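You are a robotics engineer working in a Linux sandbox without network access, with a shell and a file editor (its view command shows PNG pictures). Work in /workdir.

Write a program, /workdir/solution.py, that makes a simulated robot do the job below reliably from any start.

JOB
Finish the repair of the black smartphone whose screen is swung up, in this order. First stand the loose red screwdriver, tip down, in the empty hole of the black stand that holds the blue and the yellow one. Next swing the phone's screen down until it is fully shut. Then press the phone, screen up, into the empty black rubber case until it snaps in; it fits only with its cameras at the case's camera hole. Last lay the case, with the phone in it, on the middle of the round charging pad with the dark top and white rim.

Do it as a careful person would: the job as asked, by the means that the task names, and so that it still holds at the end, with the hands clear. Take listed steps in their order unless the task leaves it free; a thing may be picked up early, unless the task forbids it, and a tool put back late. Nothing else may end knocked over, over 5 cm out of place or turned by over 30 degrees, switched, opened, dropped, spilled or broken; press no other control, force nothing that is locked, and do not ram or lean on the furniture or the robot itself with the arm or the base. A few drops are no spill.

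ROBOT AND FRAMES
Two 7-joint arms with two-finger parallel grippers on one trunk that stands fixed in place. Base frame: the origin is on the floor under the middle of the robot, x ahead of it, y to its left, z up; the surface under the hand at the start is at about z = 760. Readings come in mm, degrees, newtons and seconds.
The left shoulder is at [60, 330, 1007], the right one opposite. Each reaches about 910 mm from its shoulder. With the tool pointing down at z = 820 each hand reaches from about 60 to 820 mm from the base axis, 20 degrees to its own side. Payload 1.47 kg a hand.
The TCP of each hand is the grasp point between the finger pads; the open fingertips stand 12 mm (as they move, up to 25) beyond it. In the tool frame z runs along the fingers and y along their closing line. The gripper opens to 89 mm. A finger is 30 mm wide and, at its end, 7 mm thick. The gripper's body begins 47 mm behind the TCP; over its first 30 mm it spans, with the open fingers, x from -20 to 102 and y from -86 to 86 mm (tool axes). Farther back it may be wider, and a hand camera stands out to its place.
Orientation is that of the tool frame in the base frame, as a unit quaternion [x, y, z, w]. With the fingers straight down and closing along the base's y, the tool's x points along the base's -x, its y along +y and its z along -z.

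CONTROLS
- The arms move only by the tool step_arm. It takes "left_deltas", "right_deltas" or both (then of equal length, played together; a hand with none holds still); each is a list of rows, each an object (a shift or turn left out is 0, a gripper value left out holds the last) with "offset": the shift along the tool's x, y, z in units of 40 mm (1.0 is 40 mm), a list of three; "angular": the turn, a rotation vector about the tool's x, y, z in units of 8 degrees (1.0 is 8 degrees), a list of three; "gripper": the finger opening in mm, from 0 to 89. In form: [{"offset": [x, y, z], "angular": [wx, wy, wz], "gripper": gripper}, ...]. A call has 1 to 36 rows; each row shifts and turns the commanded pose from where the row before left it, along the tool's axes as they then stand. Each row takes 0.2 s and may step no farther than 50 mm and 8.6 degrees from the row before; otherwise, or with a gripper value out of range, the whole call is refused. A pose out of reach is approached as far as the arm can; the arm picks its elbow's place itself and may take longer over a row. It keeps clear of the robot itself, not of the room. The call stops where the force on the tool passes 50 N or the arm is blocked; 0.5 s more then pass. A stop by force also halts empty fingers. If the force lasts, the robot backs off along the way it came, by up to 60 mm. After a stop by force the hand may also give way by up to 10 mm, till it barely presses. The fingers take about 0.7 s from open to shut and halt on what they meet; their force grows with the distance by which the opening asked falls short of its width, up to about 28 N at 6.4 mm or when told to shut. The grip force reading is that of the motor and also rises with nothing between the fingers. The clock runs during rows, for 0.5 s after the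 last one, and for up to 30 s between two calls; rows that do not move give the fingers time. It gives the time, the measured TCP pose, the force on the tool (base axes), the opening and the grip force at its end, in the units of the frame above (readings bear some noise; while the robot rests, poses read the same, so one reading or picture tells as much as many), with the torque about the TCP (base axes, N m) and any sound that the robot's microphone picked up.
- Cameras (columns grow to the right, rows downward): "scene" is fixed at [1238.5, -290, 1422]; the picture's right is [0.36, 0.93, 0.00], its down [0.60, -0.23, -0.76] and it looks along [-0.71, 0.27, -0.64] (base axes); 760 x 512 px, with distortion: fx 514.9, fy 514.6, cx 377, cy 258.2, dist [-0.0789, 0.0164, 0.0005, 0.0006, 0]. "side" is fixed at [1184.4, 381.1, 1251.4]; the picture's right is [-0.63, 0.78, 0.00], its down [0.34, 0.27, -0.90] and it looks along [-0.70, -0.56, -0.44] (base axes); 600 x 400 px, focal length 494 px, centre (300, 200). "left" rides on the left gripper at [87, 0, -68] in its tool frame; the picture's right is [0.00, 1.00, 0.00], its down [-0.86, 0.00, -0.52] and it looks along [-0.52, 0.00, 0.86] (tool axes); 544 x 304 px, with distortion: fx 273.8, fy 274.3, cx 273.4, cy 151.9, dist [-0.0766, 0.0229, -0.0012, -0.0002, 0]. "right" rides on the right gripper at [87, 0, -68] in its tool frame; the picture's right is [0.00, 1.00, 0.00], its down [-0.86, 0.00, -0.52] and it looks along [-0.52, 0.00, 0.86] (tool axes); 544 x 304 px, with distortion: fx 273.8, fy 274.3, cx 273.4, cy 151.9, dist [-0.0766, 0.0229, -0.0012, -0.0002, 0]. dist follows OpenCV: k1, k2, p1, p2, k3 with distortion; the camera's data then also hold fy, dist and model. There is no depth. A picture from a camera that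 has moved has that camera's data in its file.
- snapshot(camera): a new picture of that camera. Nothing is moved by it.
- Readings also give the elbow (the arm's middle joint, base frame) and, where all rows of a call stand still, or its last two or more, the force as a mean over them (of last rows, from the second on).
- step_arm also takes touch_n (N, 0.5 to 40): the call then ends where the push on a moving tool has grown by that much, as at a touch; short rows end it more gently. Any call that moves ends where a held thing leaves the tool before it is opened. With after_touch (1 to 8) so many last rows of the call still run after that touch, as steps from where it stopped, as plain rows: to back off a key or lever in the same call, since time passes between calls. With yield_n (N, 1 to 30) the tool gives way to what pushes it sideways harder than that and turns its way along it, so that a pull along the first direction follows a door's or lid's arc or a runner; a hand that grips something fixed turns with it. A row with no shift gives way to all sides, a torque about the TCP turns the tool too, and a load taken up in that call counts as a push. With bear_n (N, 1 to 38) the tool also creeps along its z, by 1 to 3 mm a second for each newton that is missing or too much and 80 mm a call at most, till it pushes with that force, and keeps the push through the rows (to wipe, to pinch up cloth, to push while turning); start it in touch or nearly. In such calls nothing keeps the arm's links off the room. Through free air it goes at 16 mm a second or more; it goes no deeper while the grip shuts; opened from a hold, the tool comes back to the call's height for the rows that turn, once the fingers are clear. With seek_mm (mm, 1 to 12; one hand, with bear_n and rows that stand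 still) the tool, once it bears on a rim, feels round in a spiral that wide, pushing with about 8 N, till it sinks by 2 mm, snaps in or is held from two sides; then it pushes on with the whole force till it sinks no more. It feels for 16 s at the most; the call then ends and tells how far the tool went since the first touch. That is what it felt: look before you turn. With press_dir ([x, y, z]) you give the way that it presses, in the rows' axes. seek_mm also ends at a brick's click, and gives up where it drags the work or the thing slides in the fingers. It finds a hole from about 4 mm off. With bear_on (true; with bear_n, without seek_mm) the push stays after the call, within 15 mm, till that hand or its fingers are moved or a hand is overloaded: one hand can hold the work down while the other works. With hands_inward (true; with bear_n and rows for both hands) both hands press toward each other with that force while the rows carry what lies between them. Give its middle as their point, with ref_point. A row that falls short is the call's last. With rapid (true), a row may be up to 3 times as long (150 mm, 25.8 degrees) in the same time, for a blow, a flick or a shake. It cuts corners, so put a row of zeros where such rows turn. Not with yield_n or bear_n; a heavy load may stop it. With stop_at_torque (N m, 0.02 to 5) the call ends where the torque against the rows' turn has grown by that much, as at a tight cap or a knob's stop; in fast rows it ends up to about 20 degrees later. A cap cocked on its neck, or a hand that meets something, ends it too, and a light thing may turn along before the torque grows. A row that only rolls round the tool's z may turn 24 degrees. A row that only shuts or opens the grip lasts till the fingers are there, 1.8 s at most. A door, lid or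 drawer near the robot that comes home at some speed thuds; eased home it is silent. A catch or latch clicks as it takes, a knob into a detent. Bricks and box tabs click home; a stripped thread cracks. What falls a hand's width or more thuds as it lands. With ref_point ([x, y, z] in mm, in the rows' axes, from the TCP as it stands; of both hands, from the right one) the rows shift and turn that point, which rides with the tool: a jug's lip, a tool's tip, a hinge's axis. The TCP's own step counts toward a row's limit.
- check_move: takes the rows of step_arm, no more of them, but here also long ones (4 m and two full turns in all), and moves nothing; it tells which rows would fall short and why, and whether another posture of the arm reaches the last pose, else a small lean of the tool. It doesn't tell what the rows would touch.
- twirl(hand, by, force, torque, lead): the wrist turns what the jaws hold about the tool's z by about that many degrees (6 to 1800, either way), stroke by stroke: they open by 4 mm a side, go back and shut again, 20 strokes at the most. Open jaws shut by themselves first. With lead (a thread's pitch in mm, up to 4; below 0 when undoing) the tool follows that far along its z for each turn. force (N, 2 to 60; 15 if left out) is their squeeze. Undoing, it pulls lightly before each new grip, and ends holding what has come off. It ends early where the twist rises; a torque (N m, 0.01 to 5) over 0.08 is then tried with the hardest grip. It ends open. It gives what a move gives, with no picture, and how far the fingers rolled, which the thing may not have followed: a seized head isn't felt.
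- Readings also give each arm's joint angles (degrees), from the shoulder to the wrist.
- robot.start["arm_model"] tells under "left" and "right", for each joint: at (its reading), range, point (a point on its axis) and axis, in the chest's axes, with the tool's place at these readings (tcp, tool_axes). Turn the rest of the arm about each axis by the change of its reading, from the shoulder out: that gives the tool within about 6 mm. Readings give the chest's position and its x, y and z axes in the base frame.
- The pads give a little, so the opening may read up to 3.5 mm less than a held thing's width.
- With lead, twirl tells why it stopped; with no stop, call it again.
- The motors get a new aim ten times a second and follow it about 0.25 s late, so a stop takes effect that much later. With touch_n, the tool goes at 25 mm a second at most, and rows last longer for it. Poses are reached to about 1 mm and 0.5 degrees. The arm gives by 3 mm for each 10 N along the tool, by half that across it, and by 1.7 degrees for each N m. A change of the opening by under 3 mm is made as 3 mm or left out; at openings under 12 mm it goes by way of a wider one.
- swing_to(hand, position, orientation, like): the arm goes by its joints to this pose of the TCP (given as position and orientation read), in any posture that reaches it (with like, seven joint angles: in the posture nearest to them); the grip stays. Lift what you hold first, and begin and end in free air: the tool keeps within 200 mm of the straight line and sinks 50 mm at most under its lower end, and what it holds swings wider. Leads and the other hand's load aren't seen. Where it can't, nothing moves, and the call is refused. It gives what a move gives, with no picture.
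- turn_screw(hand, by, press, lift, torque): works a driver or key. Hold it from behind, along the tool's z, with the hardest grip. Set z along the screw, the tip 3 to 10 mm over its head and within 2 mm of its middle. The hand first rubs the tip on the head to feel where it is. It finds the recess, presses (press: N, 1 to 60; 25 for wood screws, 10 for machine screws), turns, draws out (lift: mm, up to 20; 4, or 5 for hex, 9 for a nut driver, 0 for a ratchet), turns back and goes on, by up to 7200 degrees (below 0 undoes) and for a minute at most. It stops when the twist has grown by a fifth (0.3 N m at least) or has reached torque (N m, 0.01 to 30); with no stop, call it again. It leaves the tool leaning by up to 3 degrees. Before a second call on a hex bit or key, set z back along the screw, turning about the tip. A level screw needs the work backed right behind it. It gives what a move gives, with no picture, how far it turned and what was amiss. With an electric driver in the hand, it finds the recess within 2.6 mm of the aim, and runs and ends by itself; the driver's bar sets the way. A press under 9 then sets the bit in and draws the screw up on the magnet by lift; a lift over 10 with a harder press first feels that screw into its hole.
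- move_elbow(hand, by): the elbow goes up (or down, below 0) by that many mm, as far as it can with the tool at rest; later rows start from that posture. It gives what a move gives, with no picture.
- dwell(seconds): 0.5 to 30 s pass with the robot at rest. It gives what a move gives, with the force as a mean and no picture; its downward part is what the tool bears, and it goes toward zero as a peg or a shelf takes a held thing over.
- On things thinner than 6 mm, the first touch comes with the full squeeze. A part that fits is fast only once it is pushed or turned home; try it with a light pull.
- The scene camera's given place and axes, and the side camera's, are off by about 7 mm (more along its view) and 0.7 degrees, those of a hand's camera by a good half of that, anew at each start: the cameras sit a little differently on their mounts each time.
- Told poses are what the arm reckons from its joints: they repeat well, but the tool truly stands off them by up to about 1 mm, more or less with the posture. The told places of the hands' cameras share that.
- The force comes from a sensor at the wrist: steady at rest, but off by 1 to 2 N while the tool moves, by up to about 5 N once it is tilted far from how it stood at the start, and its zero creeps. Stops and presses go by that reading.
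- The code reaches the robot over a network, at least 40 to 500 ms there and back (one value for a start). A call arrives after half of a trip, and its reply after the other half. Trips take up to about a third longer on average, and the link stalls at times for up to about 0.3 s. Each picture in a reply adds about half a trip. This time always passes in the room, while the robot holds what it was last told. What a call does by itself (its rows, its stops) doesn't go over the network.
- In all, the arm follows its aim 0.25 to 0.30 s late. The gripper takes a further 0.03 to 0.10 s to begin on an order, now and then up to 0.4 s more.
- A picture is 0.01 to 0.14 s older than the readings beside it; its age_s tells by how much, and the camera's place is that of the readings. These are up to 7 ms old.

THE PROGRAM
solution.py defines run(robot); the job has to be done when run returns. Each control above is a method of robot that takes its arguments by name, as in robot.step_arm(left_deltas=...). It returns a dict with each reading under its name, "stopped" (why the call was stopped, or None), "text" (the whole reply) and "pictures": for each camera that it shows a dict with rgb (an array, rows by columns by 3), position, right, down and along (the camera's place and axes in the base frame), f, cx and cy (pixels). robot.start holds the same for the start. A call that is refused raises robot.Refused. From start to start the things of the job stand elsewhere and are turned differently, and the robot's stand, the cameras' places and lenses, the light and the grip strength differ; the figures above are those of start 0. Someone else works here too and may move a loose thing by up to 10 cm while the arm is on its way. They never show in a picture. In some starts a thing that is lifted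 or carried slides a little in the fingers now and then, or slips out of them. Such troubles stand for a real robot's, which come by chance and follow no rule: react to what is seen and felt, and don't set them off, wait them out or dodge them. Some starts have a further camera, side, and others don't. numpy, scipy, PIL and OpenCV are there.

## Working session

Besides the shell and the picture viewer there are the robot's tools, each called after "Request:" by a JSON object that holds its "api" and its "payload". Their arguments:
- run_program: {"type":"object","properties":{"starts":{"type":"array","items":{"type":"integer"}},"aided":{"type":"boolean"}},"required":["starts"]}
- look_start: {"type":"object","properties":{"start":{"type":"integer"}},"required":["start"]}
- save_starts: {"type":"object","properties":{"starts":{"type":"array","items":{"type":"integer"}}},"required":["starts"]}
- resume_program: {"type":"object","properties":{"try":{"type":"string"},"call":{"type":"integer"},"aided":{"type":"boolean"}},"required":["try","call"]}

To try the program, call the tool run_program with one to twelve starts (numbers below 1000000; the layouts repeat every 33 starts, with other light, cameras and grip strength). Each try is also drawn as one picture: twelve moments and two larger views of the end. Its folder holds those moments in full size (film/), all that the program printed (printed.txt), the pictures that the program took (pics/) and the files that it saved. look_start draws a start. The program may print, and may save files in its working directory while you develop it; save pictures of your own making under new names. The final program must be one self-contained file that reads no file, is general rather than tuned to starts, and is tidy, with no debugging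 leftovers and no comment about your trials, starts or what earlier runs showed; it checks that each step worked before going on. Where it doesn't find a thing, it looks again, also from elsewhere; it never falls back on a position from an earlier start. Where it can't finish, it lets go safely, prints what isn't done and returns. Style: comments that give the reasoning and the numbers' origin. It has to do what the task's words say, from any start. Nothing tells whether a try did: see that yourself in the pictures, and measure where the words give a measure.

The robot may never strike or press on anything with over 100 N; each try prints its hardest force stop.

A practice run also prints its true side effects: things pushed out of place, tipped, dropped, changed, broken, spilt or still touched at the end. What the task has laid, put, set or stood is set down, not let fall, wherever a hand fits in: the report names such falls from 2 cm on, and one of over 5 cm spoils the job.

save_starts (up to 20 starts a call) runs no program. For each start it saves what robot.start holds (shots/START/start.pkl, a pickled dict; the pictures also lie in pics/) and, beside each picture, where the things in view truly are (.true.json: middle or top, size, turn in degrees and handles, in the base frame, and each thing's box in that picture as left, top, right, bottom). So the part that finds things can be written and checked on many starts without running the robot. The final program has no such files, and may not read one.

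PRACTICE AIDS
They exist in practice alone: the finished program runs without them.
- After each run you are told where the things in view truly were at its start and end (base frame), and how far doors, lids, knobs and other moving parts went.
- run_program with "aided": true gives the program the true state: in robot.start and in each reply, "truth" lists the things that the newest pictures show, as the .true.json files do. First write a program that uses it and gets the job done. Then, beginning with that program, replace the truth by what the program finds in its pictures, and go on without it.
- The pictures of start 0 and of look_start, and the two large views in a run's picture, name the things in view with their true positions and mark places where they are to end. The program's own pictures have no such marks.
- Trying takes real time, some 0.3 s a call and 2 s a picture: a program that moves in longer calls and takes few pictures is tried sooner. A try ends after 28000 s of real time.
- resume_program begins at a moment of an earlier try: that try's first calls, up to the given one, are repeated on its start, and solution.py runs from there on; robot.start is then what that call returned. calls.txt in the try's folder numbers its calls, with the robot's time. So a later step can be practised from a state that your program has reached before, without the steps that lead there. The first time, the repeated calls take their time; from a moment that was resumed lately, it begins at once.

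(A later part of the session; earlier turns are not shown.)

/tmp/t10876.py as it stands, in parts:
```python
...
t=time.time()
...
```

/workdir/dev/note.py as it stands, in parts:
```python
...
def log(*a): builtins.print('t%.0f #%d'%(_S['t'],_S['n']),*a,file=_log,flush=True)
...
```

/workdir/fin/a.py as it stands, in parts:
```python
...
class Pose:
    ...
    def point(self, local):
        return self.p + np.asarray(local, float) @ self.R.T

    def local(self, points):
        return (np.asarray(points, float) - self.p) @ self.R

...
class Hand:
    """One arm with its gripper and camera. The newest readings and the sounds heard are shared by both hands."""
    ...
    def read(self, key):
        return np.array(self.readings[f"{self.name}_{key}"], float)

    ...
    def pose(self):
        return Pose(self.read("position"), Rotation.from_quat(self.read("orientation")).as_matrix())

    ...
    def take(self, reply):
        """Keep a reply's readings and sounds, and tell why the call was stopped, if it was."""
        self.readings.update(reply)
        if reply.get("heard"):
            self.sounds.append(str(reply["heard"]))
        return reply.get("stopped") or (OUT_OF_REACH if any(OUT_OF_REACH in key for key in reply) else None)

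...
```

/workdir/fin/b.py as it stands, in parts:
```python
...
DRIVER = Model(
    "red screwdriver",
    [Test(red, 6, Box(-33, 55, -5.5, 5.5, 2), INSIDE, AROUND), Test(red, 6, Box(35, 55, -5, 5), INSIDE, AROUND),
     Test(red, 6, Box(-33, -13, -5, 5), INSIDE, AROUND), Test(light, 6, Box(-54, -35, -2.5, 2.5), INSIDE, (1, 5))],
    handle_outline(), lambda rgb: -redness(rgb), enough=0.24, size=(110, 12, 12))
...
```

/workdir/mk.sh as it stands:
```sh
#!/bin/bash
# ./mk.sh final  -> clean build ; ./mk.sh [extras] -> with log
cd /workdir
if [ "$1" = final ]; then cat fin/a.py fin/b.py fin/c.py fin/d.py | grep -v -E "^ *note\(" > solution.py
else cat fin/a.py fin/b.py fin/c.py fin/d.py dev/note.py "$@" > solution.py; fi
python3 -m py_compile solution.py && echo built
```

Request:
{"api": "run_program", "payload": {"starts": [200,201,202,203,204,205,206,207,208,209,210]}}

```text
start 200: the program ran to its end; ended at 365 s after 178 calls; force stops 0; side effects: none; picture: runs/066_start200/film.png
truly, at the start (base frame, mm): red precision screwdriver middle [643.0, 205.0, 766.0], turned -135.0 degrees; front driver stand hole top [475.0, -178.0, 764.0], turned -135.0 degrees; phone screen middle [600.0, 52.0, 804.0], turned to 95.0 degrees (shut 0.0, open 115.0); black phone case middle [448.0, -19.0, 765.0], turned 54.0 degrees; charging pad top [676.0, -217.0, 770.0], turned 168.0 degrees; blue precision screwdriver middle [498.0, -198.0, 819.0], turned -135.0 degrees; yellow precision screwdriver middle [518.0, -218.0, 819.0], turned -135.0 degrees; black driver stand middle [495.0, -198.0, 781.0], turned -135.0 degrees; black speaker module middle [560.0, -87.0, 772.0], turned 163.0 degrees; red phone battery middle [557.0, -84.0, 768.0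], turned -139.0 degrees; case side button middle [400.0, -19.0, 765.0], slid to -0.0 (shut 0.0, open 1.0); opened phone middle [564.0, -92.0, 767.0], turned -139.0 degrees; black phone battery middle [570.0, 87.0, 763.0], turned -143.0 degrees; flat screen pouch middle [564.0, -91.0, 762.0], turned -134.0 degrees; grey loudspeaker middle [579.0, -155.0, 763.0], turned -135.0 degrees; black smartphone middle [577.0, 82.0, 763.0], turned -143.0 degrees
truly, at the end (base frame, mm): red precision screwdriver middle [476.0, -184.0, 818.0], turned 0.0 degrees; front driver stand hole top [475.0, -178.0, 764.0], turned -135.0 degrees; phone screen middle [677.0, -217.0, 778.0], turned to -0.0 degrees (shut 0.0, open 115.0); black phone case middle [677.0, -217.0, 775.0], turned 84.0 degrees; charging pad top [676.0, -217.0, 770.0], turned 168.0 degrees; yellow precision screwdriver middle [518.0, -218.0, 819.0], turned -135.0 degrees; blue precision screwdriver middle [498.0, -198.0, 819.0], turned -135.0 degrees; black driver stand middle [495.0, -198.0, 781.0], turned -135.0 degrees
truly, parts that move: phone screen turns from 0 (shut) to 115 (open) degrees: 95 at the start, -0 to 95 on the way, -0 at the end; case side button slides from 0 (shut) to 1 (open) mm: -0 at the start, -0 to -0 on the way, -0 at the end; battery connector turns from 0 (shut) to 45 (open) degrees: 0 at the start, 0 to 0 on the way, 0 at the end; screen connector turns from 0 (shut) to 45 (open) degrees: 0 at the start, 0 to 0 on the way, 0 at the end; right mouse button slides from 0 (shut) to 1 (open) mm: -0 at the start, -0 to -0 on the way, -0 at the end; left mouse button slides from 0 (shut) to 1 (open) mm: -0 at the start, -0 to -0 on the way, -0 at the end; phone power key slides from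 0 (shut) to 1 (open) mm: -0 at the start, -0 to -0 on the way, -0 at the end; alcohol pump dish slides from 0 (shut) to 6 (open) mm: -0 at the start, -0 to -0 on the way, -0 at the end

start 201: the program ran to its end; ended at 372 s after 184 calls; force stops 0; side effects: none; picture: runs/066_start201/film.png
truly, at the start (base frame, mm): red precision screwdriver middle [310.0, 550.0, 766.0], turned -90.0 degrees; front driver stand hole top [462.0, 160.0, 764.0], turned -90.0 degrees; phone screen middle [388.0, 411.0, 804.0], turned to 95.0 degrees (shut 0.0, open 115.0); black phone case middle [350.0, 205.0, 765.0], turned -83.0 degrees; charging pad top [627.0, 225.0, 770.0], turned 177.0 degrees; blue precision screwdriver middle [492.0, 162.0, 819.0], turned -90.0 degrees; yellow precision screwdriver middle [520.0, 162.0, 819.0], turned -90.0 degrees; black driver stand middle [490.0, 160.0, 781.0], turned -90.0 degrees; black phone battery middle [342.0, 415.0, 763.0], turned -98.0 degrees; black smartphone middle [350.0, 416.0, 763.0], turned -98.0 degrees; wireless charging pad cord middle [619.0, 211.0, 791.0]; screen connector middle [370.0, 422.0, 764.0], turned to 0.0 degrees (shut 0.0, open 45.0); battery connector middle [367.0, 400.0, 764.0], turned to 0.0 degrees (shut 0.0, open 45.0); case side button middle [385.0, 237.0, 765.0], slid to -0.0 (shut 0.0, open 1.0); grey loudspeaker middle [520.0, 250.0, 763.0], turned -90.0 degrees; clear zip bag middle [538.0, 252.0, 765.0], its own corners [[466.0, 247.0, 773.0], [507.0, 188.0, 760.0], [609.0, 257.0, 760.0], [567.0, 318.0, 762.0]], 100% lying open
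truly, at the end (base frame, mm): red precision screwdriver middle [465.0, 162.0, 819.0], turned 139.0 degrees; front driver stand hole top [462.0, 160.0, 764.0], turned -90.0 degrees; phone screen middle [626.0, 225.0, 778.0], turned to -0.0 degrees (shut 0.0, open 115.0); black phone case middle [626.0, 225.0, 775.0], turned 54.0 degrees; charging pad top [627.0, 225.0, 770.0], turned 177.0 degrees; masking tape piece middle [488.0, 452.0, 777.0], turned -90.0 degrees; masking tape piece middle [488.0, 474.0, 777.0], turned -90.0 degrees; taped screen pouch middle [489.0, 460.0, 773.0], turned -89.0 degrees; masking tape piece middle [501.0, 448.0, 777.0], turned -90.0 degrees; silver bubble pouch middle [464.0, 463.0, 761.0], turned -88.0 degrees; navy screen pouch middle [480.0, 464.0, 766.0], turned -88.0 degrees; black speaker module middle [458.0, 285.0, 772.0], turned -152.0 degrees; red phone battery middle [453.0, 284.0, 768.0], turned -94.0 degrees; black card tray middle [482.0, 614.0, 772.0], turned -19.0 degrees; brown flex cable middle [520.0, 357.0, 762.0], turned -90.0 degrees; opened phone middle [464.0, 283.0, 767.0], turned -94.0 degrees
truly, parts that move: phone screen turns from 0 (shut) to 115 (open) degrees: 95 at the start, -0 to 95 on the way, -0 at the end; screen connector turns from 0 (shut) to 45 (open) degrees: 0 at the start, 0 to 0 on the way, 0 at the end; battery connector turns from 0 (shut) to 45 (open) degrees: 0 at the start, 0 to 0 on the way, 0 at the end; case side button slides from 0 (shut) to 1 (open) mm: -0 at the start, -0 to -0 on the way, -0 at the end; right mouse button slides from 0 (shut) to 1 (open) mm: -0 at the start, -0 to -0 on the way, -0 at the end; left mouse button slides from 0 (shut) to 1 (open) mm: -0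 at the start, -0 to -0 on the way, -0 at the end; mouse wheel turns from 0 (shut) to 360 (open) degrees: -0 at the start, -0 to -0 on the way, -0 at the end; phone power key slides from 0 (shut) to 1 (open) mm: -0 at the start, -0 to -0 on the way, -0 at the end
Trying to stand the red screwdriver in its hole: the red screwdriver is not where it was.

start 202: the program ran to its end; ended at 443 s after 218 calls; force stops 0; side effects: none; picture: runs/066_start202/film.png
truly, at the start (base frame, mm): red precision screwdriver middle [573.0, 205.0, 766.0], turned -135.0 degrees; front driver stand hole top [404.0, -178.0, 764.0], turned -135.0 degrees; phone screen middle [530.0, 52.0, 804.0], turned to 95.0 degrees (shut 0.0, open 115.0); black phone case middle [320.0, -49.0, 765.0], turned -43.0 degrees; charging pad top [605.0, -217.0, 770.0], turned 164.0 degrees; yellow precision screwdriver middle [447.0, -218.0, 819.0], turned -135.0 degrees; blue precision screwdriver middle [428.0, -198.0, 819.0], turned -135.0 degrees; black driver stand middle [424.0, -198.0, 781.0], turned -135.0 degrees; wireless charging pad cord middle [552.0, -253.0, 783.0]; grey loudspeaker middle [509.0, -155.0, 763.0], turned -135.0 degrees; clear zip bag middle [529.0, -163.0, 765.0], its own corners [[481.0, -110.0, 774.0], [459.0, -180.0, 767.0], [576.0, -217.0, 761.0], [599.0, -147.0, 762.0]], 100% lying open; black sub board middle [544.0, -133.0, 762.0], turned -135.0 degrees; black speaker module middle [490.0, -87.0, 772.0], turned 163.0 degrees; grey earpiece flex middle [561.0, -150.0, 762.0], turned -135.0 degrees; opened phone middle [493.0, -92.0, 767.0], turned -139.0 degrees; red phone battery middle [486.0, -84.0, 768.0], turned -139.0 degrees
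truly, at the end (base frame, mm): red precision screwdriver middle [410.0, -177.0, 818.0], turned 92.0 degrees; front driver stand hole top [404.0, -178.0, 764.0], turned -135.0 degrees; phone screen middle [605.0, -218.0, 778.0], turned to -0.0 degrees (shut 0.0, open 115.0); black phone case middle [605.0, -218.0, 775.0], turned -96.0 degrees; charging pad top [605.0, -217.0, 770.0], turned 164.0 degrees; yellow precision screwdriver middle [447.0, -218.0, 819.0], turned -135.0 degrees; blue precision screwdriver middle [427.0, -198.0, 819.0], turned -135.0 degrees; square processor chip middle [569.0, 534.0, 763.0], turned -127.0 degrees; black driver stand middle [424.0, -198.0, 781.0], turned -135.0 degrees; black memory chip middle [570.0, 564.0, 763.0], turned -104.0 degrees; wireless charging pad plug middle [601.0, -346.0, 772.0], turned -135.0 degrees; wireless charging pad cord middle [552.0, -253.0, 783.0]; salmon soldering mat middle [546.0, 620.0, 761.0], turned -135.0 degrees; blue repaired board middle [608.0, 594.0, 764.0], turned -123.0 degrees
truly, parts that move: phone screen turns from 0 (shut) to 115 (open) degrees: 95 at the start, -0 to 95 on the way, -0 at the end; screen connector turns from 0 (shut) to 45 (open) degrees: 0 at the start, 0 to 0 on the way, 0 at the end; battery connector turns from 0 (shut) to 45 (open) degrees: 0 at the start, 0 to 0 on the way, 0 at the end; right mouse button slides from 0 (shut) to 1 (open) mm: -0 at the start, -0 to -0 on the way, -0 at the end; left mouse button slides from 0 (shut) to 1 (open) mm: -0 at the start, -0 to -0 on the way, -0 at the end; mouse wheel turns from 0 (shut) to 360 (open) degrees: -0 at the start, -0 to -0 on the way, -0 at the end; case side button slides from 0 (shut) to 1 (open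) mm: -0 at the start, -0 to -0 on the way, -0 at the end; phone power key slides from 0 (shut) to 1 (open) mm: -0 at the start, -0 to -0 on the way, -0 at the end
Trying to stand the red screwdriver in its hole: the red screwdriver is not where it was.
Trying to lay the case on the charging pad: the phone in its case slipped out of the fingers.

start 203: the program ran to its end; ended at 604 s after 242 calls; force stops 0; side effects: none; picture: runs/066_start203/film.png
truly, at the start (base frame, mm): red precision screwdriver middle [573.0, 205.0, 766.0], turned -135.0 degrees; front driver stand hole top [404.0, -178.0, 764.0], turned -135.0 degrees; phone screen middle [530.0, 52.0, 804.0], turned to 95.0 degrees (shut 0.0, open 115.0); black phone case middle [376.0, -11.0, 765.0], turned 120.0 degrees; charging pad top [605.0, -217.0, 770.0], turned -176.0 degrees; yellow precision screwdriver middle [447.0, -218.0, 819.0], turned -135.0 degrees; blue precision screwdriver middle [428.0, -198.0, 819.0], turned -135.0 degrees; wireless charging pad cord middle [545.0, -263.0, 784.0]; clear zip bag middle [529.0, -163.0, 765.0], its own corners [[482.0, -110.0, 774.0], [459.0, -180.0, 768.0], [576.0, -217.0, 761.0], [599.0, -147.0, 761.0]], 100% lying open; black driver stand middle [424.0, -198.0, 781.0], turned -135.0 degrees; grey loudspeaker middle [509.0, -155.0, 763.0], turned -135.0 degrees; wireless charging pad middle [605.0, -217.0, 765.0], turned -176.0 degrees; grey earpiece flex middle [561.0, -150.0, 762.0], turned -135.0 degrees; black sub board middle [544.0, -133.0, 762.0], turned -135.0 degrees; small chip card middle [580.0, -137.0, 762.0], turned -136.0 degrees; opened phone middle [493.0, -92.0, 767.0], turned -139.0 degrees
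truly, at the end (base frame, mm): red precision screwdriver middle [405.0, -183.0, 819.0], turned -11.0 degrees; front driver stand hole top [405.0, -179.0, 764.0], turned -135.0 degrees; phone screen middle [605.0, -216.0, 778.0], turned to -0.0 degrees (shut 0.0, open 115.0); black phone case middle [605.0, -216.0, 775.0], turned 138.0 degrees; charging pad top [605.0, -217.0, 770.0], turned -176.0 degrees; yellow precision screwdriver middle [448.0, -218.0, 819.0], turned -136.0 degrees; blue precision screwdriver middle [428.0, -198.0, 819.0], turned -135.0 degrees; wireless charging pad cord middle [545.0, -263.0, 784.0]; black driver stand middle [425.0, -198.0, 781.0], turned -135.0 degrees; wireless charging pad plug middle [601.0, -346.0, 772.0], turned -135.0 degrees; phone power key middle [602.0, -262.0, 774.0], slid to -0.0 (shut 0.0, open 1.0)
truly, parts that move: phone screen turns from 0 (shut) to 115 (open) degrees: 95 at the start, -0 to 95 on the way, -0 at the end; battery connector turns from 0 (shut) to 45 (open) degrees: 0 at the start, 0 to 0 on the way, 0 at the end; screen connector turns from 0 (shut) to 45 (open) degrees: 0 at the start, 0 to 0 on the way, 0 at the end; right mouse button slides from 0 (shut) to 1 (open) mm: -0 at the start, -0 to -0 on the way, -0 at the end; left mouse button slides from 0 (shut) to 1 (open) mm: -0 at the start, -0 to -0 on the way, -0 at the end; mouse wheel turns from 0 (shut) to 360 (open) degrees: -0 at the start, -0 to -0 on the way, -0 at the end; case side button slides from 0 (shut) to 1 (open) mm: -0 at the start, -0 to -0 on the way, -0 at the end; phone power key slides from 0 (shut) to 1 (open) mm: -0 at the start, -0 to -0 on the way, -0 at the end
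Trying to stand the red screwdriver in its hole: the red screwdriver slipped out of the fingers.
Trying to stand the red screwdriver in its hole: the screwdriver didn't go into the hole.

start 204: the program ran to its end; ended at 569 s after 299 calls; force stops 0; side effects: none; picture: runs/066_start204/film.png
truly, at the start (base frame, mm): red precision screwdriver middle [643.0, 205.0, 766.0], turned -135.0 degrees; front driver stand hole top [475.0, -178.0, 764.0], turned -135.0 degrees; phone screen middle [600.0, 52.0, 804.0], turned to 95.0 degrees (shut 0.0, open 115.0); black phone case middle [414.0, 7.0, 765.0], turned -132.0 degrees; charging pad top [753.0, -414.0, 770.0], turned 126.0 degrees; blue precision screwdriver middle [498.0, -198.0, 819.0], turned -135.0 degrees; yellow precision screwdriver middle [518.0, -218.0, 819.0], turned -135.0 degrees; black driver stand middle [495.0, -198.0, 781.0], turned -135.0 degrees; black phone battery middle [570.0, 87.0, 763.0], turned -143.0 degrees; grey loudspeaker middle [579.0, -155.0, 763.0], turned -135.0 degrees; case side button middle [462.0, 2.0, 765.0], slid to -0.0 (shut 0.0, open 1.0); black speaker module middle [560.0, -87.0, 772.0], turned 163.0 degrees; clear zip bag middle [600.0, -163.0, 765.0], its own corners [[552.0, -109.0, 774.0], [529.0, -179.0, 768.0], [647.0, -217.0, 761.0], [670.0, -147.0, 762.0]], 100% lying open; black smartphone middle [577.0, 82.0, 763.0], turned -143.0 degrees; red phone battery middle [557.0, -84.0, 768.0], turned -139.0 degrees; opened phone middle [564.0, -92.0, 767.0], turned -139.0 degrees
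truly, at the end (base frame, mm): red precision screwdriver middle [475.0, -185.0, 817.0], turned -1.0 degrees; front driver stand hole top [475.0, -178.0, 764.0], turned -135.0 degrees; phone screen middle [752.0, -413.0, 779.0], turned to -0.0 degrees (shut 0.0, open 115.0); black phone case middle [752.0, -412.0, 775.0], turned -156.0 degrees; charging pad top [753.0, -413.0, 770.0], turned 126.0 degrees; yellow precision screwdriver middle [518.0, -218.0, 819.0], turned -135.0 degrees; blue precision screwdriver middle [498.0, -198.0, 819.0], turned -135.0 degrees; black driver stand middle [495.0, -198.0, 781.0], turned -135.0 degrees
truly, parts that move: phone screen turns from 0 (shut) to 115 (open) degrees: 95 at the start, -0 to 95 on the way, -0 at the end; case side button slides from 0 (shut) to 1 (open) mm: -0 at the start, -0 to -0 on the way, -0 at the end; battery connector turns from 0 (shut) to 45 (open) degrees: 0 at the start, 0 to 0 on the way, 0 at the end; screen connector turns from 0 (shut) to 45 (open) degrees: 0 at the start, 0 to 0 on the way, 0 at the end; right mouse button slides from 0 (shut) to 1 (open) mm: -0 at the start, -0 to -0 on the way, -0 at the end; phone power key slides from 0 (shut) to 1 (open) mm: -0 at the start, -0 to -0 on the way, -0 at the end; alcohol pump dish slides from 0 (shut) to 6 (open) mm: -0 at the start, -0 to -0 on the way, -0 at the end
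Trying to press the phone into its case: the shut phone slipped out of the fingers.
Trying to press the phone into its case: the phone has shifted in the fingers.
Trying to lay the case on the charging pad: the phone in its case slipped out of the fingers.

start 205: the program ran to its end; ended at 480 s after 191 calls; force stops 0; side effects: none; picture: runs/066_start205/film.png
truly, at the start (base frame, mm): red precision screwdriver middle [608.0, 170.0, 766.0], turned -135.0 degrees; front driver stand hole top [440.0, -213.0, 764.0], turned -135.0 degrees; phone screen middle [565.0, 17.0, 804.0], turned to 95.0 degrees (shut 0.0, open 115.0); black phone case middle [367.0, -104.0, 765.0], turned 135.0 degrees; charging pad top [641.0, -253.0, 770.0], turned -148.0 degrees; blue precision screwdriver middle [463.0, -233.0, 819.0], turned -135.0 degrees; yellow precision screwdriver middle [483.0, -253.0, 819.0], turned -135.0 degrees; black driver stand middle [460.0, -233.0, 781.0], turned -135.0 degrees; wireless charging pad cord middle [577.0, -313.0, 784.0]; grey loudspeaker middle [544.0, -191.0, 763.0], turned -135.0 degrees; clear zip bag middle [564.0, -198.0, 765.0], its own corners [[517.0, -145.0, 774.0], [494.0, -215.0, 768.0], [611.0, -252.0, 761.0], [634.0, -182.0, 762.0]], 100% lying open; black speaker module middle [525.0, -122.0, 772.0], turned 163.0 degrees; opened phone middle [528.0, -127.0, 767.0], turned -139.0 degrees; red phone battery middle [521.0, -119.0, 768.0], turned -139.0 degrees; case side button middle [359.0, -151.0, 765.0], slid to -0.0 (shut 0.0, open 1.0); flat screen pouch middle [529.0, -126.0, 762.0], turned -134.0 degrees
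truly, at the end (base frame, mm): red precision screwdriver middle [446.0, -213.0, 817.0], turned 72.0 degrees; front driver stand hole top [440.0, -213.0, 764.0], turned -135.0 degrees; phone screen middle [642.0, -252.0, 778.0], turned to -0.0 degrees (shut 0.0, open 115.0); black phone case middle [642.0, -252.0, 775.0], turned 25.0 degrees; charging pad top [640.0, -252.0, 770.0], turned -149.0 degrees; yellow precision screwdriver middle [483.0, -253.0, 819.0], turned -135.0 degrees; blue precision screwdriver middle [463.0, -233.0, 819.0], turned -135.0 degrees; black driver stand middle [460.0, -233.0, 781.0], turned -135.0 degrees; wireless charging pad cord middle [577.0, -313.0, 784.0]; salmon soldering mat middle [582.0, 585.0, 761.0], turned -135.0 degrees; wireless charging pad plug middle [636.0, -382.0, 772.0], turned -135.0 degrees
truly, parts that move: phone screen turns from 0 (shut) to 115 (open) degrees: 95 at the start, -0 to 95 on the way, -0 at the end; case side button slides from 0 (shut) to 1 (open) mm: -0 at the start, -0 to -0 on the way, -0 at the end; screen connector turns from 0 (shut) to 45 (open) degrees: 0 at the start, 0 to 0 on the way, 0 at the end; battery connector turns from 0 (shut) to 45 (open) degrees: 0 at the start, 0 to 0 on the way, 0 at the end; right mouse button slides from 0 (shut) to 1 (open) mm: -0 at the start, -0 to -0 on the way, -0 at the end; left mouse button slides from 0 (shut) to 1 (open) mm: -0 at the start, -0 to -0 on the way, -0 at the end; mouse wheel turns from 0 (shut) to 360 (open) degrees: -0 at the start, -0 to -0 on the way, -0 at the end; alcohol pump dish slides from 0 (shut) to 6 (open) mm: -0 at the start, -0 to -0 on the way, -0 at the end
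Trying to lay the case on the charging pad: the phone in its case slipped out of the fingers.

start 206: the program ran to its end; ended at 420 s after 186 calls; force stops 0; side effects: none; picture: runs/066_start206/film.png
truly, at the start (base frame, mm): red precision screwdriver middle [608.0, 241.0, 766.0], turned -135.0 degrees; front driver stand hole top [440.0, -143.0, 764.0], turned -135.0 degrees; phone screen middle [565.0, 88.0, 804.0], turned to 95.0 degrees (shut 0.0, open 115.0); black phone case middle [357.0, -28.0, 765.0], turned 175.0 degrees; charging pad top [643.0, -175.0, 770.0], turned -121.0 degrees; blue precision screwdriver middle [463.0, -163.0, 819.0], turned -135.0 degrees; yellow precision screwdriver middle [483.0, -182.0, 819.0], turned -135.0 degrees; black driver stand middle [460.0, -163.0, 781.0], turned -135.0 degrees; case side button middle [381.0, -69.0, 765.0], slid to -0.0 (shut 0.0, open 1.0); grey loudspeaker middle [544.0, -120.0, 763.0], turned -135.0 degrees; black speaker module middle [525.0, -51.0, 772.0], turned 163.0 degrees; red phone battery middle [521.0, -49.0, 768.0], turned -139.0 degrees; opened phone middle [528.0, -56.0, 767.0], turned -139.0 degrees; clear zip bag middle [563.0, -127.0, 766.0], its own corners [[513.0, -76.0, 774.0], [494.0, -147.0, 767.0], [614.0, -178.0, 761.0], [624.0, -111.0, 774.0]], 100% lying open; flat screen pouch middle [529.0, -56.0, 762.0], turned -134.0 degrees; black sub board middle [579.0, -98.0, 762.0], turned -135.0 degrees
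truly, at the end (base frame, mm): red precision screwdriver middle [440.0, -146.0, 819.0], turned -118.0 degrees; front driver stand hole top [440.0, -143.0, 764.0], turned -135.0 degrees; phone screen middle [641.0, -176.0, 778.0], turned to -0.0 degrees (shut 0.0, open 115.0); black phone case middle [641.0, -176.0, 775.0], turned -180.0 degrees; charging pad top [643.0, -175.0, 770.0], turned -121.0 degrees; yellow precision screwdriver middle [483.0, -182.0, 819.0], turned -135.0 degrees; blue precision screwdriver middle [463.0, -163.0, 819.0], turned -135.0 degrees; black driver stand middle [460.0, -163.0, 781.0], turned -135.0 degrees; wireless charging pad plug middle [636.0, -311.0, 772.0], turned -135.0 degrees
truly, parts that move: phone screen turns from 0 (shut) to 115 (open) degrees: 95 at the start, -0 to 95 on the way, -0 at the end; case side button slides from 0 (shut) to 1 (open) mm: -0 at the start, -0 to -0 on the way, -0 at the end; screen connector turns from 0 (shut) to 45 (open) degrees: 0 at the start, 0 to 0 on the way, 0 at the end; battery connector turns from 0 (shut) to 45 (open) degrees: 0 at the start, 0 to 0 on the way, 0 at the end; right mouse button slides from 0 (shut) to 1 (open) mm: -0 at the start, -0 to -0 on the way, -0 at the end; left mouse button slides from 0 (shut) to 1 (open) mm: -0 at the start, -0 to -0 on the way, -0 at the end; mouse wheel turns from 0 (shut) to 360 (open) degrees: -0 at the start, -0 to -0 on the way, -0 at the end; phone power key slides from 0 (shut) to 1 (open) mm: -0 at the start, -0 to -0 on the way, -0 at the end
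Trying to stand the red screwdriver in its hole: the red screwdriver is not where it was.

start 207: the program ran to its end; ended at 612 s after 324 calls; force stops 0; side effects: none; picture: runs/066_start207/film.png
truly, at the start (base frame, mm): red precision screwdriver middle [608.0, 241.0, 766.0], turned -135.0 degrees; front driver stand hole top [440.0, -143.0, 764.0], turned -135.0 degrees; phone screen middle [565.0, 88.0, 804.0], turned to 95.0 degrees (shut 0.0, open 115.0); black phone case middle [400.0, 25.0, 765.0], turned 133.0 degrees; charging pad top [642.0, -178.0, 770.0], turned -118.0 degrees; blue precision screwdriver middle [463.0, -163.0, 819.0], turned -135.0 degrees; yellow precision screwdriver middle [483.0, -182.0, 819.0], turned -135.0 degrees; black driver stand middle [460.0, -163.0, 781.0], turned -135.0 degrees; black phone battery middle [535.0, 122.0, 763.0], turned -143.0 degrees; black smartphone middle [542.0, 118.0, 763.0], turned -143.0 degrees; battery connector middle [543.0, 94.0, 764.0], turned to 0.0 degrees (shut 0.0, open 45.0); screen connector middle [560.0, 108.0, 764.0], turned to 0.0 degrees (shut 0.0, open 45.0); grey loudspeaker middle [544.0, -120.0, 763.0], turned -135.0 degrees; clear zip bag middle [564.0, -127.0, 765.0], its own corners [[516.0, -74.0, 775.0], [494.0, -144.0, 768.0], [612.0, -180.0, 761.0], [634.0, -110.0, 763.0]], 100% lying open; black speaker module middle [525.0, -51.0, 772.0], turned 163.0 degrees; opened phone middle [528.0, -56.0, 767.0], turned -139.0 degrees
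truly, at the end (base frame, mm): red precision screwdriver middle [440.0, -147.0, 819.0], turned 0.0 degrees; front driver stand hole top [440.0, -143.0, 764.0], turned -135.0 degrees; phone screen middle [644.0, -179.0, 778.0], turned to -0.0 degrees (shut 0.0, open 115.0); black phone case middle [644.0, -179.0, 775.0], turned 173.0 degrees; charging pad top [642.0, -178.0, 770.0], turned -118.0 degrees; yellow precision screwdriver middle [483.0, -182.0, 819.0], turned -135.0 degrees; blue precision screwdriver middle [463.0, -163.0, 819.0], turned -135.0 degrees; black driver stand middle [460.0, -163.0, 781.0], turned -135.0 degrees; wireless charging pad plug middle [636.0, -311.0, 772.0], turned -135.0 degrees
truly, parts that move: phone screen turns from 0 (shut) to 115 (open) degrees: 95 at the start, -0 to 95 on the way, -0 at the end; battery connector turns from 0 (shut) to 45 (open) degrees: 0 at the start, 0 to 0 on the way, 0 at the end; screen connector turns from 0 (shut) to 45 (open) degrees: 0 at the start, 0 to 0 on the way, 0 at the end; case side button slides from 0 (shut) to 1 (open) mm: -0 at the start, -0 to -0 on the way, -0 at the end; right mouse button slides from 0 (shut) to 1 (open) mm: -0 at the start, -0 to -0 on the way, -0 at the end; left mouse button slides from 0 (shut) to 1 (open) mm: -0 at the start, -0 to -0 on the way, -0 at the end; phone power key slides from 0 (shut) to 1 (open) mm: -0 at the start, -0 to -0 on the way, -0 at the end; alcohol pump dish slides from 0 (shut) to 6 (open) mm: -0 at the start, -0 to -0 on the way, -0 at the end
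Trying to press the phone into its case: the shut phone slipped out of the fingers.
Trying to press the phone into its case: the shut phone slipped out of the fingers.
Trying to lay the case on the charging pad: the phone in its case slipped out of the fingers.
Trying to lay the case on the charging pad: the phone in its case slipped out of the fingers.
Trying to lay the case on the charging pad: the phone in its case slipped out of the fingers.

start 208: the program ran to its end; ended at 387 s after 171 calls; force stops 0; side effects: none; picture: runs/066_start208/film.png
truly, at the start (base frame, mm): red precision screwdriver middle [608.0, 241.0, 766.0], turned -135.0 degrees; front driver stand hole top [440.0, -143.0, 764.0], turned -135.0 degrees; phone screen middle [565.0, 88.0, 804.0], turned to 95.0 degrees (shut 0.0, open 115.0); black phone case middle [392.0, -32.0, 765.0], turned -128.0 degrees; charging pad top [597.0, -219.0, 770.0], turned 115.0 degrees; blue precision screwdriver middle [463.0, -163.0, 819.0], turned -135.0 degrees; yellow precision screwdriver middle [483.0, -182.0, 819.0], turned -135.0 degrees; black driver stand middle [460.0, -163.0, 781.0], turned -135.0 degrees; black phone battery middle [535.0, 122.0, 763.0], turned -143.0 degrees; black speaker module middle [525.0, -51.0, 772.0], turned 163.0 degrees; red phone battery middle [521.0, -49.0, 768.0], turned -139.0 degrees; black smartphone middle [542.0, 118.0, 763.0], turned -143.0 degrees; opened phone middle [528.0, -56.0, 767.0], turned -139.0 degrees; battery connector middle [543.0, 94.0, 764.0], turned to 0.0 degrees (shut 0.0, open 45.0); flat screen pouch middle [529.0, -56.0, 762.0], turned -134.0 degrees; screen connector middle [560.0, 108.0, 764.0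], turned to 0.0 degrees (shut 0.0, open 45.0)
truly, at the end (base frame, mm): red precision screwdriver middle [440.0, -147.0, 819.0], turned -3.0 degrees; front driver stand hole top [440.0, -143.0, 764.0], turned -135.0 degrees; phone screen middle [598.0, -218.0, 779.0], turned to -0.0 degrees (shut 0.0, open 115.0); black phone case middle [598.0, -218.0, 775.0], turned -6.0 degrees; charging pad top [597.0, -219.0, 770.0], turned 115.0 degrees; yellow precision screwdriver middle [483.0, -182.0, 819.0], turned -135.0 degrees; blue precision screwdriver middle [463.0, -163.0, 819.0], turned -135.0 degrees; black driver stand middle [460.0, -163.0, 781.0], turned -135.0 degrees; wireless charging pad plug middle [636.0, -311.0, 772.0], turned -135.0 degrees
truly, parts that move: phone screen turns from 0 (shut) to 115 (open) degrees: 95 at the start, -0 to 95 on the way, -0 at the end; battery connector turns from 0 (shut) to 45 (open) degrees: 0 at the start, 0 to 0 on the way, 0 at the end; screen connector turns from 0 (shut) to 45 (open) degrees: 0 at the start, 0 to 0 on the way, 0 at the end; case side button slides from 0 (shut) to 1 (open) mm: -0 at the start, -0 to -0 on the way, -0 at the end; right mouse button slides from 0 (shut) to 1 (open) mm: -0 at the start, -0 to -0 on the way, -0 at the end; phone power key slides from 0 (shut) to 1 (open) mm: -0 at the start, -0 to -0 on the way, -0 at the end; alcohol pump dish slides from 0 (shut) to 6 (open) mm: -0 at the start, -0 to -0 on the way, -0 at the end; fifth organiser lid turns from 0 (shut) to 120 (open) degrees: -0 at the start, -0 to -0 on the way, -0 at the end

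start 209: the program ran to its end; ended at 893 s after 283 calls; force stops 0; side effects: none; picture: runs/066_start209/film.png
truly, at the start (base frame, mm): red precision screwdriver middle [608.0, 241.0, 766.0], turned -135.0 degrees; front driver stand hole top [440.0, -143.0, 764.0], turned -135.0 degrees; phone screen middle [565.0, 88.0, 804.0], turned to 95.0 degrees (shut 0.0, open 115.0); black phone case middle [394.0, 35.0, 765.0], turned -144.0 degrees; charging pad top [640.0, -182.0, 770.0], turned -171.0 degrees; blue precision screwdriver middle [463.0, -163.0, 819.0], turned -135.0 degrees; yellow precision screwdriver middle [483.0, -182.0, 819.0], turned -135.0 degrees; black driver stand middle [460.0, -163.0, 781.0], turned -135.0 degrees; black speaker module middle [525.0, -51.0, 772.0], turned 163.0 degrees; red phone battery middle [521.0, -49.0, 768.0], turned -139.0 degrees; opened phone middle [528.0, -56.0, 767.0], turned -139.0 degrees; flat screen pouch middle [529.0, -56.0, 762.0], turned -134.0 degrees; grey loudspeaker middle [544.0, -120.0, 763.0], turned -135.0 degrees; black phone battery middle [535.0, 122.0, 763.0], turned -143.0 degrees; battery connector middle [543.0, 94.0, 764.0], turned to 0.0 degrees (shut 0.0, open 45.0); black smartphone middle [542.0, 118.0, 763.0], turned -143.0 degrees
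truly, at the end (base frame, mm): red precision screwdriver middle [376.0, -290.0, 616.0], turned -128.0 degrees; front driver stand hole top [440.0, -143.0, 764.0], turned -135.0 degrees; phone screen middle [565.0, 88.0, 804.0], turned to 95.0 degrees (shut 0.0, open 115.0); black phone case middle [394.0, 35.0, 765.0], turned -144.0 degrees; charging pad top [640.0, -182.0, 770.0], turned -171.0 degrees; yellow precision screwdriver middle [483.0, -182.0, 819.0], turned -135.0 degrees; blue precision screwdriver middle [462.0, -167.0, 818.0], turned -127.0 degrees; wireless charging pad cord middle [579.0, -230.0, 785.0]; black driver stand middle [460.0, -163.0, 781.0], turned -135.0 degrees; wireless charging pad plug middle [636.0, -311.0, 772.0], turned -135.0 degrees
truly, parts that move: phone screen turns from 0 (shut) to 115 (open) degrees: 95 at the start, 95 to 95 on the way, 95 at the end; battery connector turns from 0 (shut) to 45 (open) degrees: 0 at the start, 0 to 0 on the way, 0 at the end; screen connector turns from 0 (shut) to 45 (open) degrees: 0 at the start, 0 to 0 on the way, 0 at the end; case side button slides from 0 (shut) to 1 (open) mm: -0 at the start, -0 to -0 on the way, -0 at the end; right mouse button slides from 0 (shut) to 1 (open) mm: -0 at the start, -0 to -0 on the way, -0 at the end; phone power key slides from 0 (shut) to 1 (open) mm: -0 at the start, -0 to -0 on the way, -0 at the end
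Trying to stand the red screwdriver in its hole: the red screwdriver slipped out of the fingers.
Trying to stand the red screwdriver in its hole: the red screwdriver is nowhere to be seen.
Trying to stand the red screwdriver in its hole: the red screwdriver is nowhere to be seen.
Trying to stand the red screwdriver in its hole: the red screwdriver is nowhere to be seen.
Trying to stand the red screwdriver in its hole: the red screwdriver is nowhere to be seen.
Trying to stand the red screwdriver in its hole: the red screwdriver is nowhere to be seen.
Trying to stand the red screwdriver in its hole: the red screwdriver is nowhere to be seen.
Trying to stand the red screwdriver in its hole: the red screwdriver is nowhere to be seen.
Trying to stand the red screwdriver in its hole: the red screwdriver is nowhere to be seen.
Trying to stand the red screwdriver in its hole: the red screwdriver is nowhere to be seen.
Not done: stand the red screwdriver in its hole; shut the phone's screen; press the phone into its case; lay the case on the charging pad.

start 210: the program ran to its end; ended at 555 s after 254 calls; force stops 1, the hardest at 83 N; side effects: none; picture: runs/066_start210/film.png
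truly, at the start (base frame, mm): red precision screwdriver middle [608.0, 241.0, 766.0], turned -135.0 degrees; front driver stand hole top [440.0, -143.0, 764.0], turned -135.0 degrees; phone screen middle [565.0, 88.0, 804.0], turned to 95.0 degrees (shut 0.0, open 115.0); black phone case middle [417.0, 28.0, 765.0], turned 138.0 degrees; charging pad top [640.0, -183.0, 770.0], turned 149.0 degrees; blue precision screwdriver middle [463.0, -163.0, 819.0], turned -135.0 degrees; yellow precision screwdriver middle [483.0, -182.0, 819.0], turned -135.0 degrees; black driver stand middle [460.0, -163.0, 781.0], turned -135.0 degrees; grey loudspeaker middle [544.0, -120.0, 763.0], turned -135.0 degrees; black speaker module middle [525.0, -51.0, 772.0], turned 163.0 degrees; clear zip bag middle [563.0, -130.0, 765.0], its own corners [[515.0, -77.0, 774.0], [493.0, -147.0, 767.0], [611.0, -183.0, 761.0], [633.0, -112.0, 762.0]], 100% lying open; red phone battery middle [521.0, -49.0, 768.0], turned -139.0 degrees; opened phone middle [528.0, -56.0, 767.0], turned -139.0 degrees; wireless charging pad cord middle [595.0, -213.0, 782.0]; case side button middle [412.0, -19.0, 765.0], slid to -0.0 (shut 0.0, open 1.0); black phone battery middle [535.0, 122.0, 763.0], turned -143.0 degrees
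truly, at the end (base frame, mm): red precision screwdriver middle [438.0, -147.0, 819.0], turned -10.0 degrees; front driver stand hole top [438.0, -144.0, 764.0], turned -133.0 degrees; phone screen middle [639.0, -185.0, 778.0], turned to -0.0 degrees (shut 0.0, open 115.0); black phone case middle [639.0, -185.0, 775.0], turned 78.0 degrees; charging pad top [640.0, -183.0, 770.0], turned 149.0 degrees; yellow precision screwdriver middle [482.0, -182.0, 819.0], turned -133.0 degrees; blue precision screwdriver middle [462.0, -163.0, 819.0], turned -133.0 degrees; square processor chip middle [604.0, 569.0, 763.0], turned -127.0 degrees; black driver stand middle [459.0, -163.0, 781.0], turned -133.0 degrees; wireless charging pad plug middle [636.0, -311.0, 772.0], turned -135.0 degrees
truly, parts that move: phone screen turns from 0 (shut) to 115 (open) degrees: 95 at the start, -0 to 95 on the way, -0 at the end; case side button slides from 0 (shut) to 1 (open) mm: -0 at the start, -0 to -0 on the way, -0 at the end; battery connector turns from 0 (shut) to 45 (open) degrees: 0 at the start, 0 to 0 on the way, 0 at the end; screen connector turns from 0 (shut) to 45 (open) degrees: 0 at the start, 0 to 0 on the way, 0 at the end; right mouse button slides from 0 (shut) to 1 (open) mm: -0 at the start, -0 to -0 on the way, -0 at the end; left mouse button slides from 0 (shut) to 1 (open) mm: -0 at the start, -0 to -0 on the way, -0 at the end; mouse wheel turns from 0 (shut) to 360 (open) degrees: -0 at the start, -0 to -0 on the way, -0 at the end; phone power key slides from 0 (shut) to 1 (open) mm: -0 at the start, -0 to -0 on the way, -0 at the end
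Trying to stand the red screwdriver in its hole: the red screwdriver slipped out of the fingers.
Trying to stand the red screwdriver in its hole: the red screwdriver is not where it was.
Trying to press the phone into its case: the shut phone slipped out of the fingers.
```

```bash
cd /workdir; cat runs/066_start209/calls.txt | sed -n 30,62p | tr '\n' ';'; echo; ls runs/066_start209/pics | grep png | tr '\n' ' ' | cut -c1-700; echo; grep -n -i -E "stop|force" runs/066_start210/calls.txt | head; cat runs/066_start210/printed.txt; ls runs/066_start210/film
```

```text
30 83.8 s swing_to;31 84.3 s snapshot;32 103.5 s swing_to;33 104.0 s snapshot;34 108.5 s swing_to;35 109.0 s snapshot;36 125.7 s swing_to;37 126.2 s check_move;38 127.7 s step_arm;39 129.3 s step_arm;40 129.8 s snapshot;41 131.2 s step_arm;42 131.7 s snapshot;43 135.5 s step_arm;44 137.1 s step_arm;45 138.9 s step_arm;46 139.4 s check_move;47 139.8 s check_move;48 144.7 s step_arm;49 145.1 s check_move;50 151.6 s step_arm;51 153.0 s step_arm;52 154.6 s step_arm;53 158.0 s swing_to;54 161.5 s swing_to;55 162.0 s snapshot;56 166.6 s swing_to;57 167.1 s snapshot;58 171.6 s swing_to;59 172.1 s snapshot;60 176.6 s swing_to;61 177.1 s snapshot;62 191.6 s swing_to;
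000_left.png 000_right.png 000_scene.png 000_side.png 002_left.png 004_left.png 007_left.png 010_left.png 012_left.png 016_right.png 019_right.png 021_right.png 024_right.png 026_right.png 031_right.png 034_right.png 038_left.png 041_left.png 044_left.png 046_left.png 053_left.png 055_left.png 072_right.png 074_right.png 077_right.png 079_right.png 082_right.png 084_right.png 088_left.png 090_left.png 092_left.png 095_left.png 097_left.png 101_right.png 103_right.png 105_right.png 107_right.png 110_right.png 114_left.png 116_left.png 118_left.png 120_left.png 123_left.png 126_right.png 129_right.png 131_right.png 133_right.png 135_right.png 139_right.png 141_right.png 143_right.png 145_right

Trying to stand the red screwdriver in its hole: the red screwdriver slipped out of the fingers.
Trying to stand the red screwdriver in its hole: the red screwdriver is not where it was.
Trying to press the phone into its case: the shut phone slipped out of the fingers.
00_0s.png
01_20s.png
02_71s.png
03_118s.png
04_139s.png
05_173s.png
06_234s.png
07_277s.png
08_330s.png
09_388s.png
10_481s.png
11_555s.png
```

View /workdir/runs/066_start209/film.png

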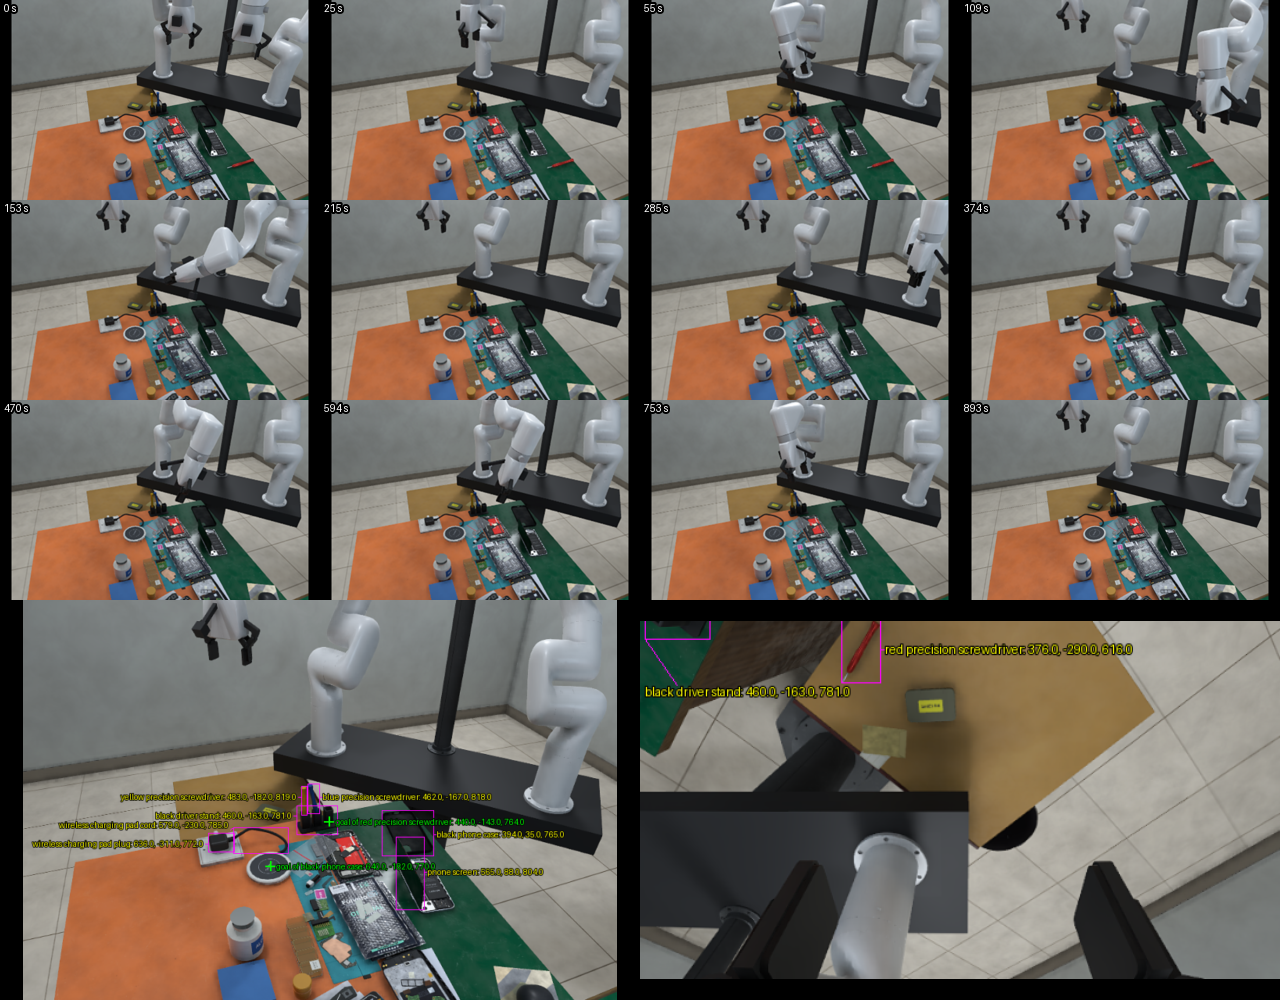

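```bash
cd /workdir && cat > dev/x_probe.py <<'EOF'
def _show(hand,tag):
    hand.take(hand.robot.snapshot(camera=hand.name)); t=_T.get('red precision screwdriver'); s=_T.get('front driver stand hole')
    c=np.array(t['centre'],float)
    log('PROBE',tag,t['centre'],'tilt',t.get('tilt'),'in tool',hand.pose.local(c),'planned',hand.load_pose.point([0,0,6]),'w',hand.opening,hand.load_width,hand.read('force'))
_lean=lean_into_corner
def lean_into_corner(hand,stand,socket):
    _show(hand,'before'); _lean(hand,stand,socket); _show(hand,'leaned')
_rel=Hand.release
def _r(self):
    d=self.load is DRIVER; _rel(self)
    if d: _show(self,'released')
Hand.release=_r
_wd=watch_driver
def watch_driver(hand):
    _show(hand,'over'); _wd(hand)
EOF
echo 'del STEPS[1:]' > dev/x_first.py; ./mk.sh dev/x_probe.py dev/x_first.py; tr '\n' ';' < runs/066_start210/calls.txt | sed 's/ s step_arm/a/g; s/ s snapshot/P/g; s/ s swing_to/W/g; s/ s check_move/c/g' | cut -c400-2600
```

```text
built
a;46 129.4a;47 131.1a;48 132.3a;49 133.8a;50 135.8W;51 139.1W;52 139.3P;53 143.7W;54 143.9P;55 149.0W;56 151.9W;57 153.5a;58 153.8P;59 157.9W;60 158.3P;61 173.3W;62 173.6c;63 175.1a;64 176.6a;65 176.9P;66 178.1a;67 178.3P;68 180.0a;69 182.1W;70 185.1W;71 185.4P;72 189.7W;73 190.0P;74 194.8W;75 198.6W;76 200.0a;77 200.2P;78 204.4W;79 204.7P;80 220.4W;81 220.7c;82 222.3a;83 223.7a;84 223.9P;85 225.1a;86 225.3P;87 226.4a;88 226.7P;89 230.1a;90 231.5a;91 233.9a;92 234.2c;93 234.5c;94 239.3a;95 239.6c;96 247.3a;97 247.6P;98 248.7a;99 251.3a;100 252.4a;101 255.2a;102 258.3a;103 258.6P;104 260.5a;105 262.1a;106 263.4a;107 265.0a;108 266.6a;109 269.6W;110 272.6W;111 272.9P;112 277.2W;113 277.5P;114 283.0W;115 286.1W;116 287.8a;117 288.0P;118 292.4W;119 292.7P;120 302.4W;121 302.8c;122 304.0a;123 305.6a;124 305.8P;125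 308.2a;126 314.2a;127 315.2a;128 317.4a;129 318.4a;130 330.0a;131 331.5W;132 333.3a;133 333.5P;134 337.8W;135 338.1P;136 344.6W;137 344.9P;138 349.1W;139 349.5P;140 353.0W;141 353.3c;142 354.7a;143 355.8a;144 356.1P;145 357.9a;146 359.3a;147 363.2a;148 364.3a;149 368.1a;150 369.1a;151 372.8a;152 373.9a;153 375.9a;154 377.1a;155 377.4P;156 378.6a;157 380.8a;158 382.8a;159 384.4a;160 387.6a;161 387.9P;162 389.6a;163 389.8P;164 390.3P;165 392.5a;166 393.9a;167 395.6a;168 398.1W;169 399.6a;170 399.9P;171 404.2W;172 404.5P;173 409.3W;174 409.6c;175 411.0a;176 412.0a;177 412.3P;178 414.1a;179 415.4a;180 419.4a;181 420.7a;182 424.7a;183 425.7a;184 429.2a;185 430.2a;186 431.8a;187 432.9a;188 433.1P;189 434.2a;190 436.5a;191 438.4a;192 440.1a;193 441.3a;194 441.6P;195 443.3a;196 443.6P;197 444.1P;198 446.0a;199 447.0a;200 448.1a;201 449.1a;202 450.1a;203 452.2a;204 453.4a;205 454.6a;206 456.0a;207 457.0a;208 460.4a;209 461.4a;210 463.8a;211 466.2W;212 469.2W;213 469.4P;214 473.5W;215 473.8P;216 477.4W;217 477.7P;218 481.2W;219 481.5P;220 484.9W;221 485.1P;222 496.0W;223 499.1W;224 500.7a;225 501.0P;226 505.2W;227 505.5P;228 510.3W;229 513.7W;230 514.0c;231 515.4a;232 516.4a;233 516.6P;234 518.1a;235 518.4P;236 519.5a;237 521.7a;238 523.5a;239 525.4a;240 528.2a;241 528.5P;242 530.3a;243 533.7a;244 534.7a;245 536.3a;246 537.7a;247 538.9a;248 540.8a;249 542.2a;250 543.9
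```

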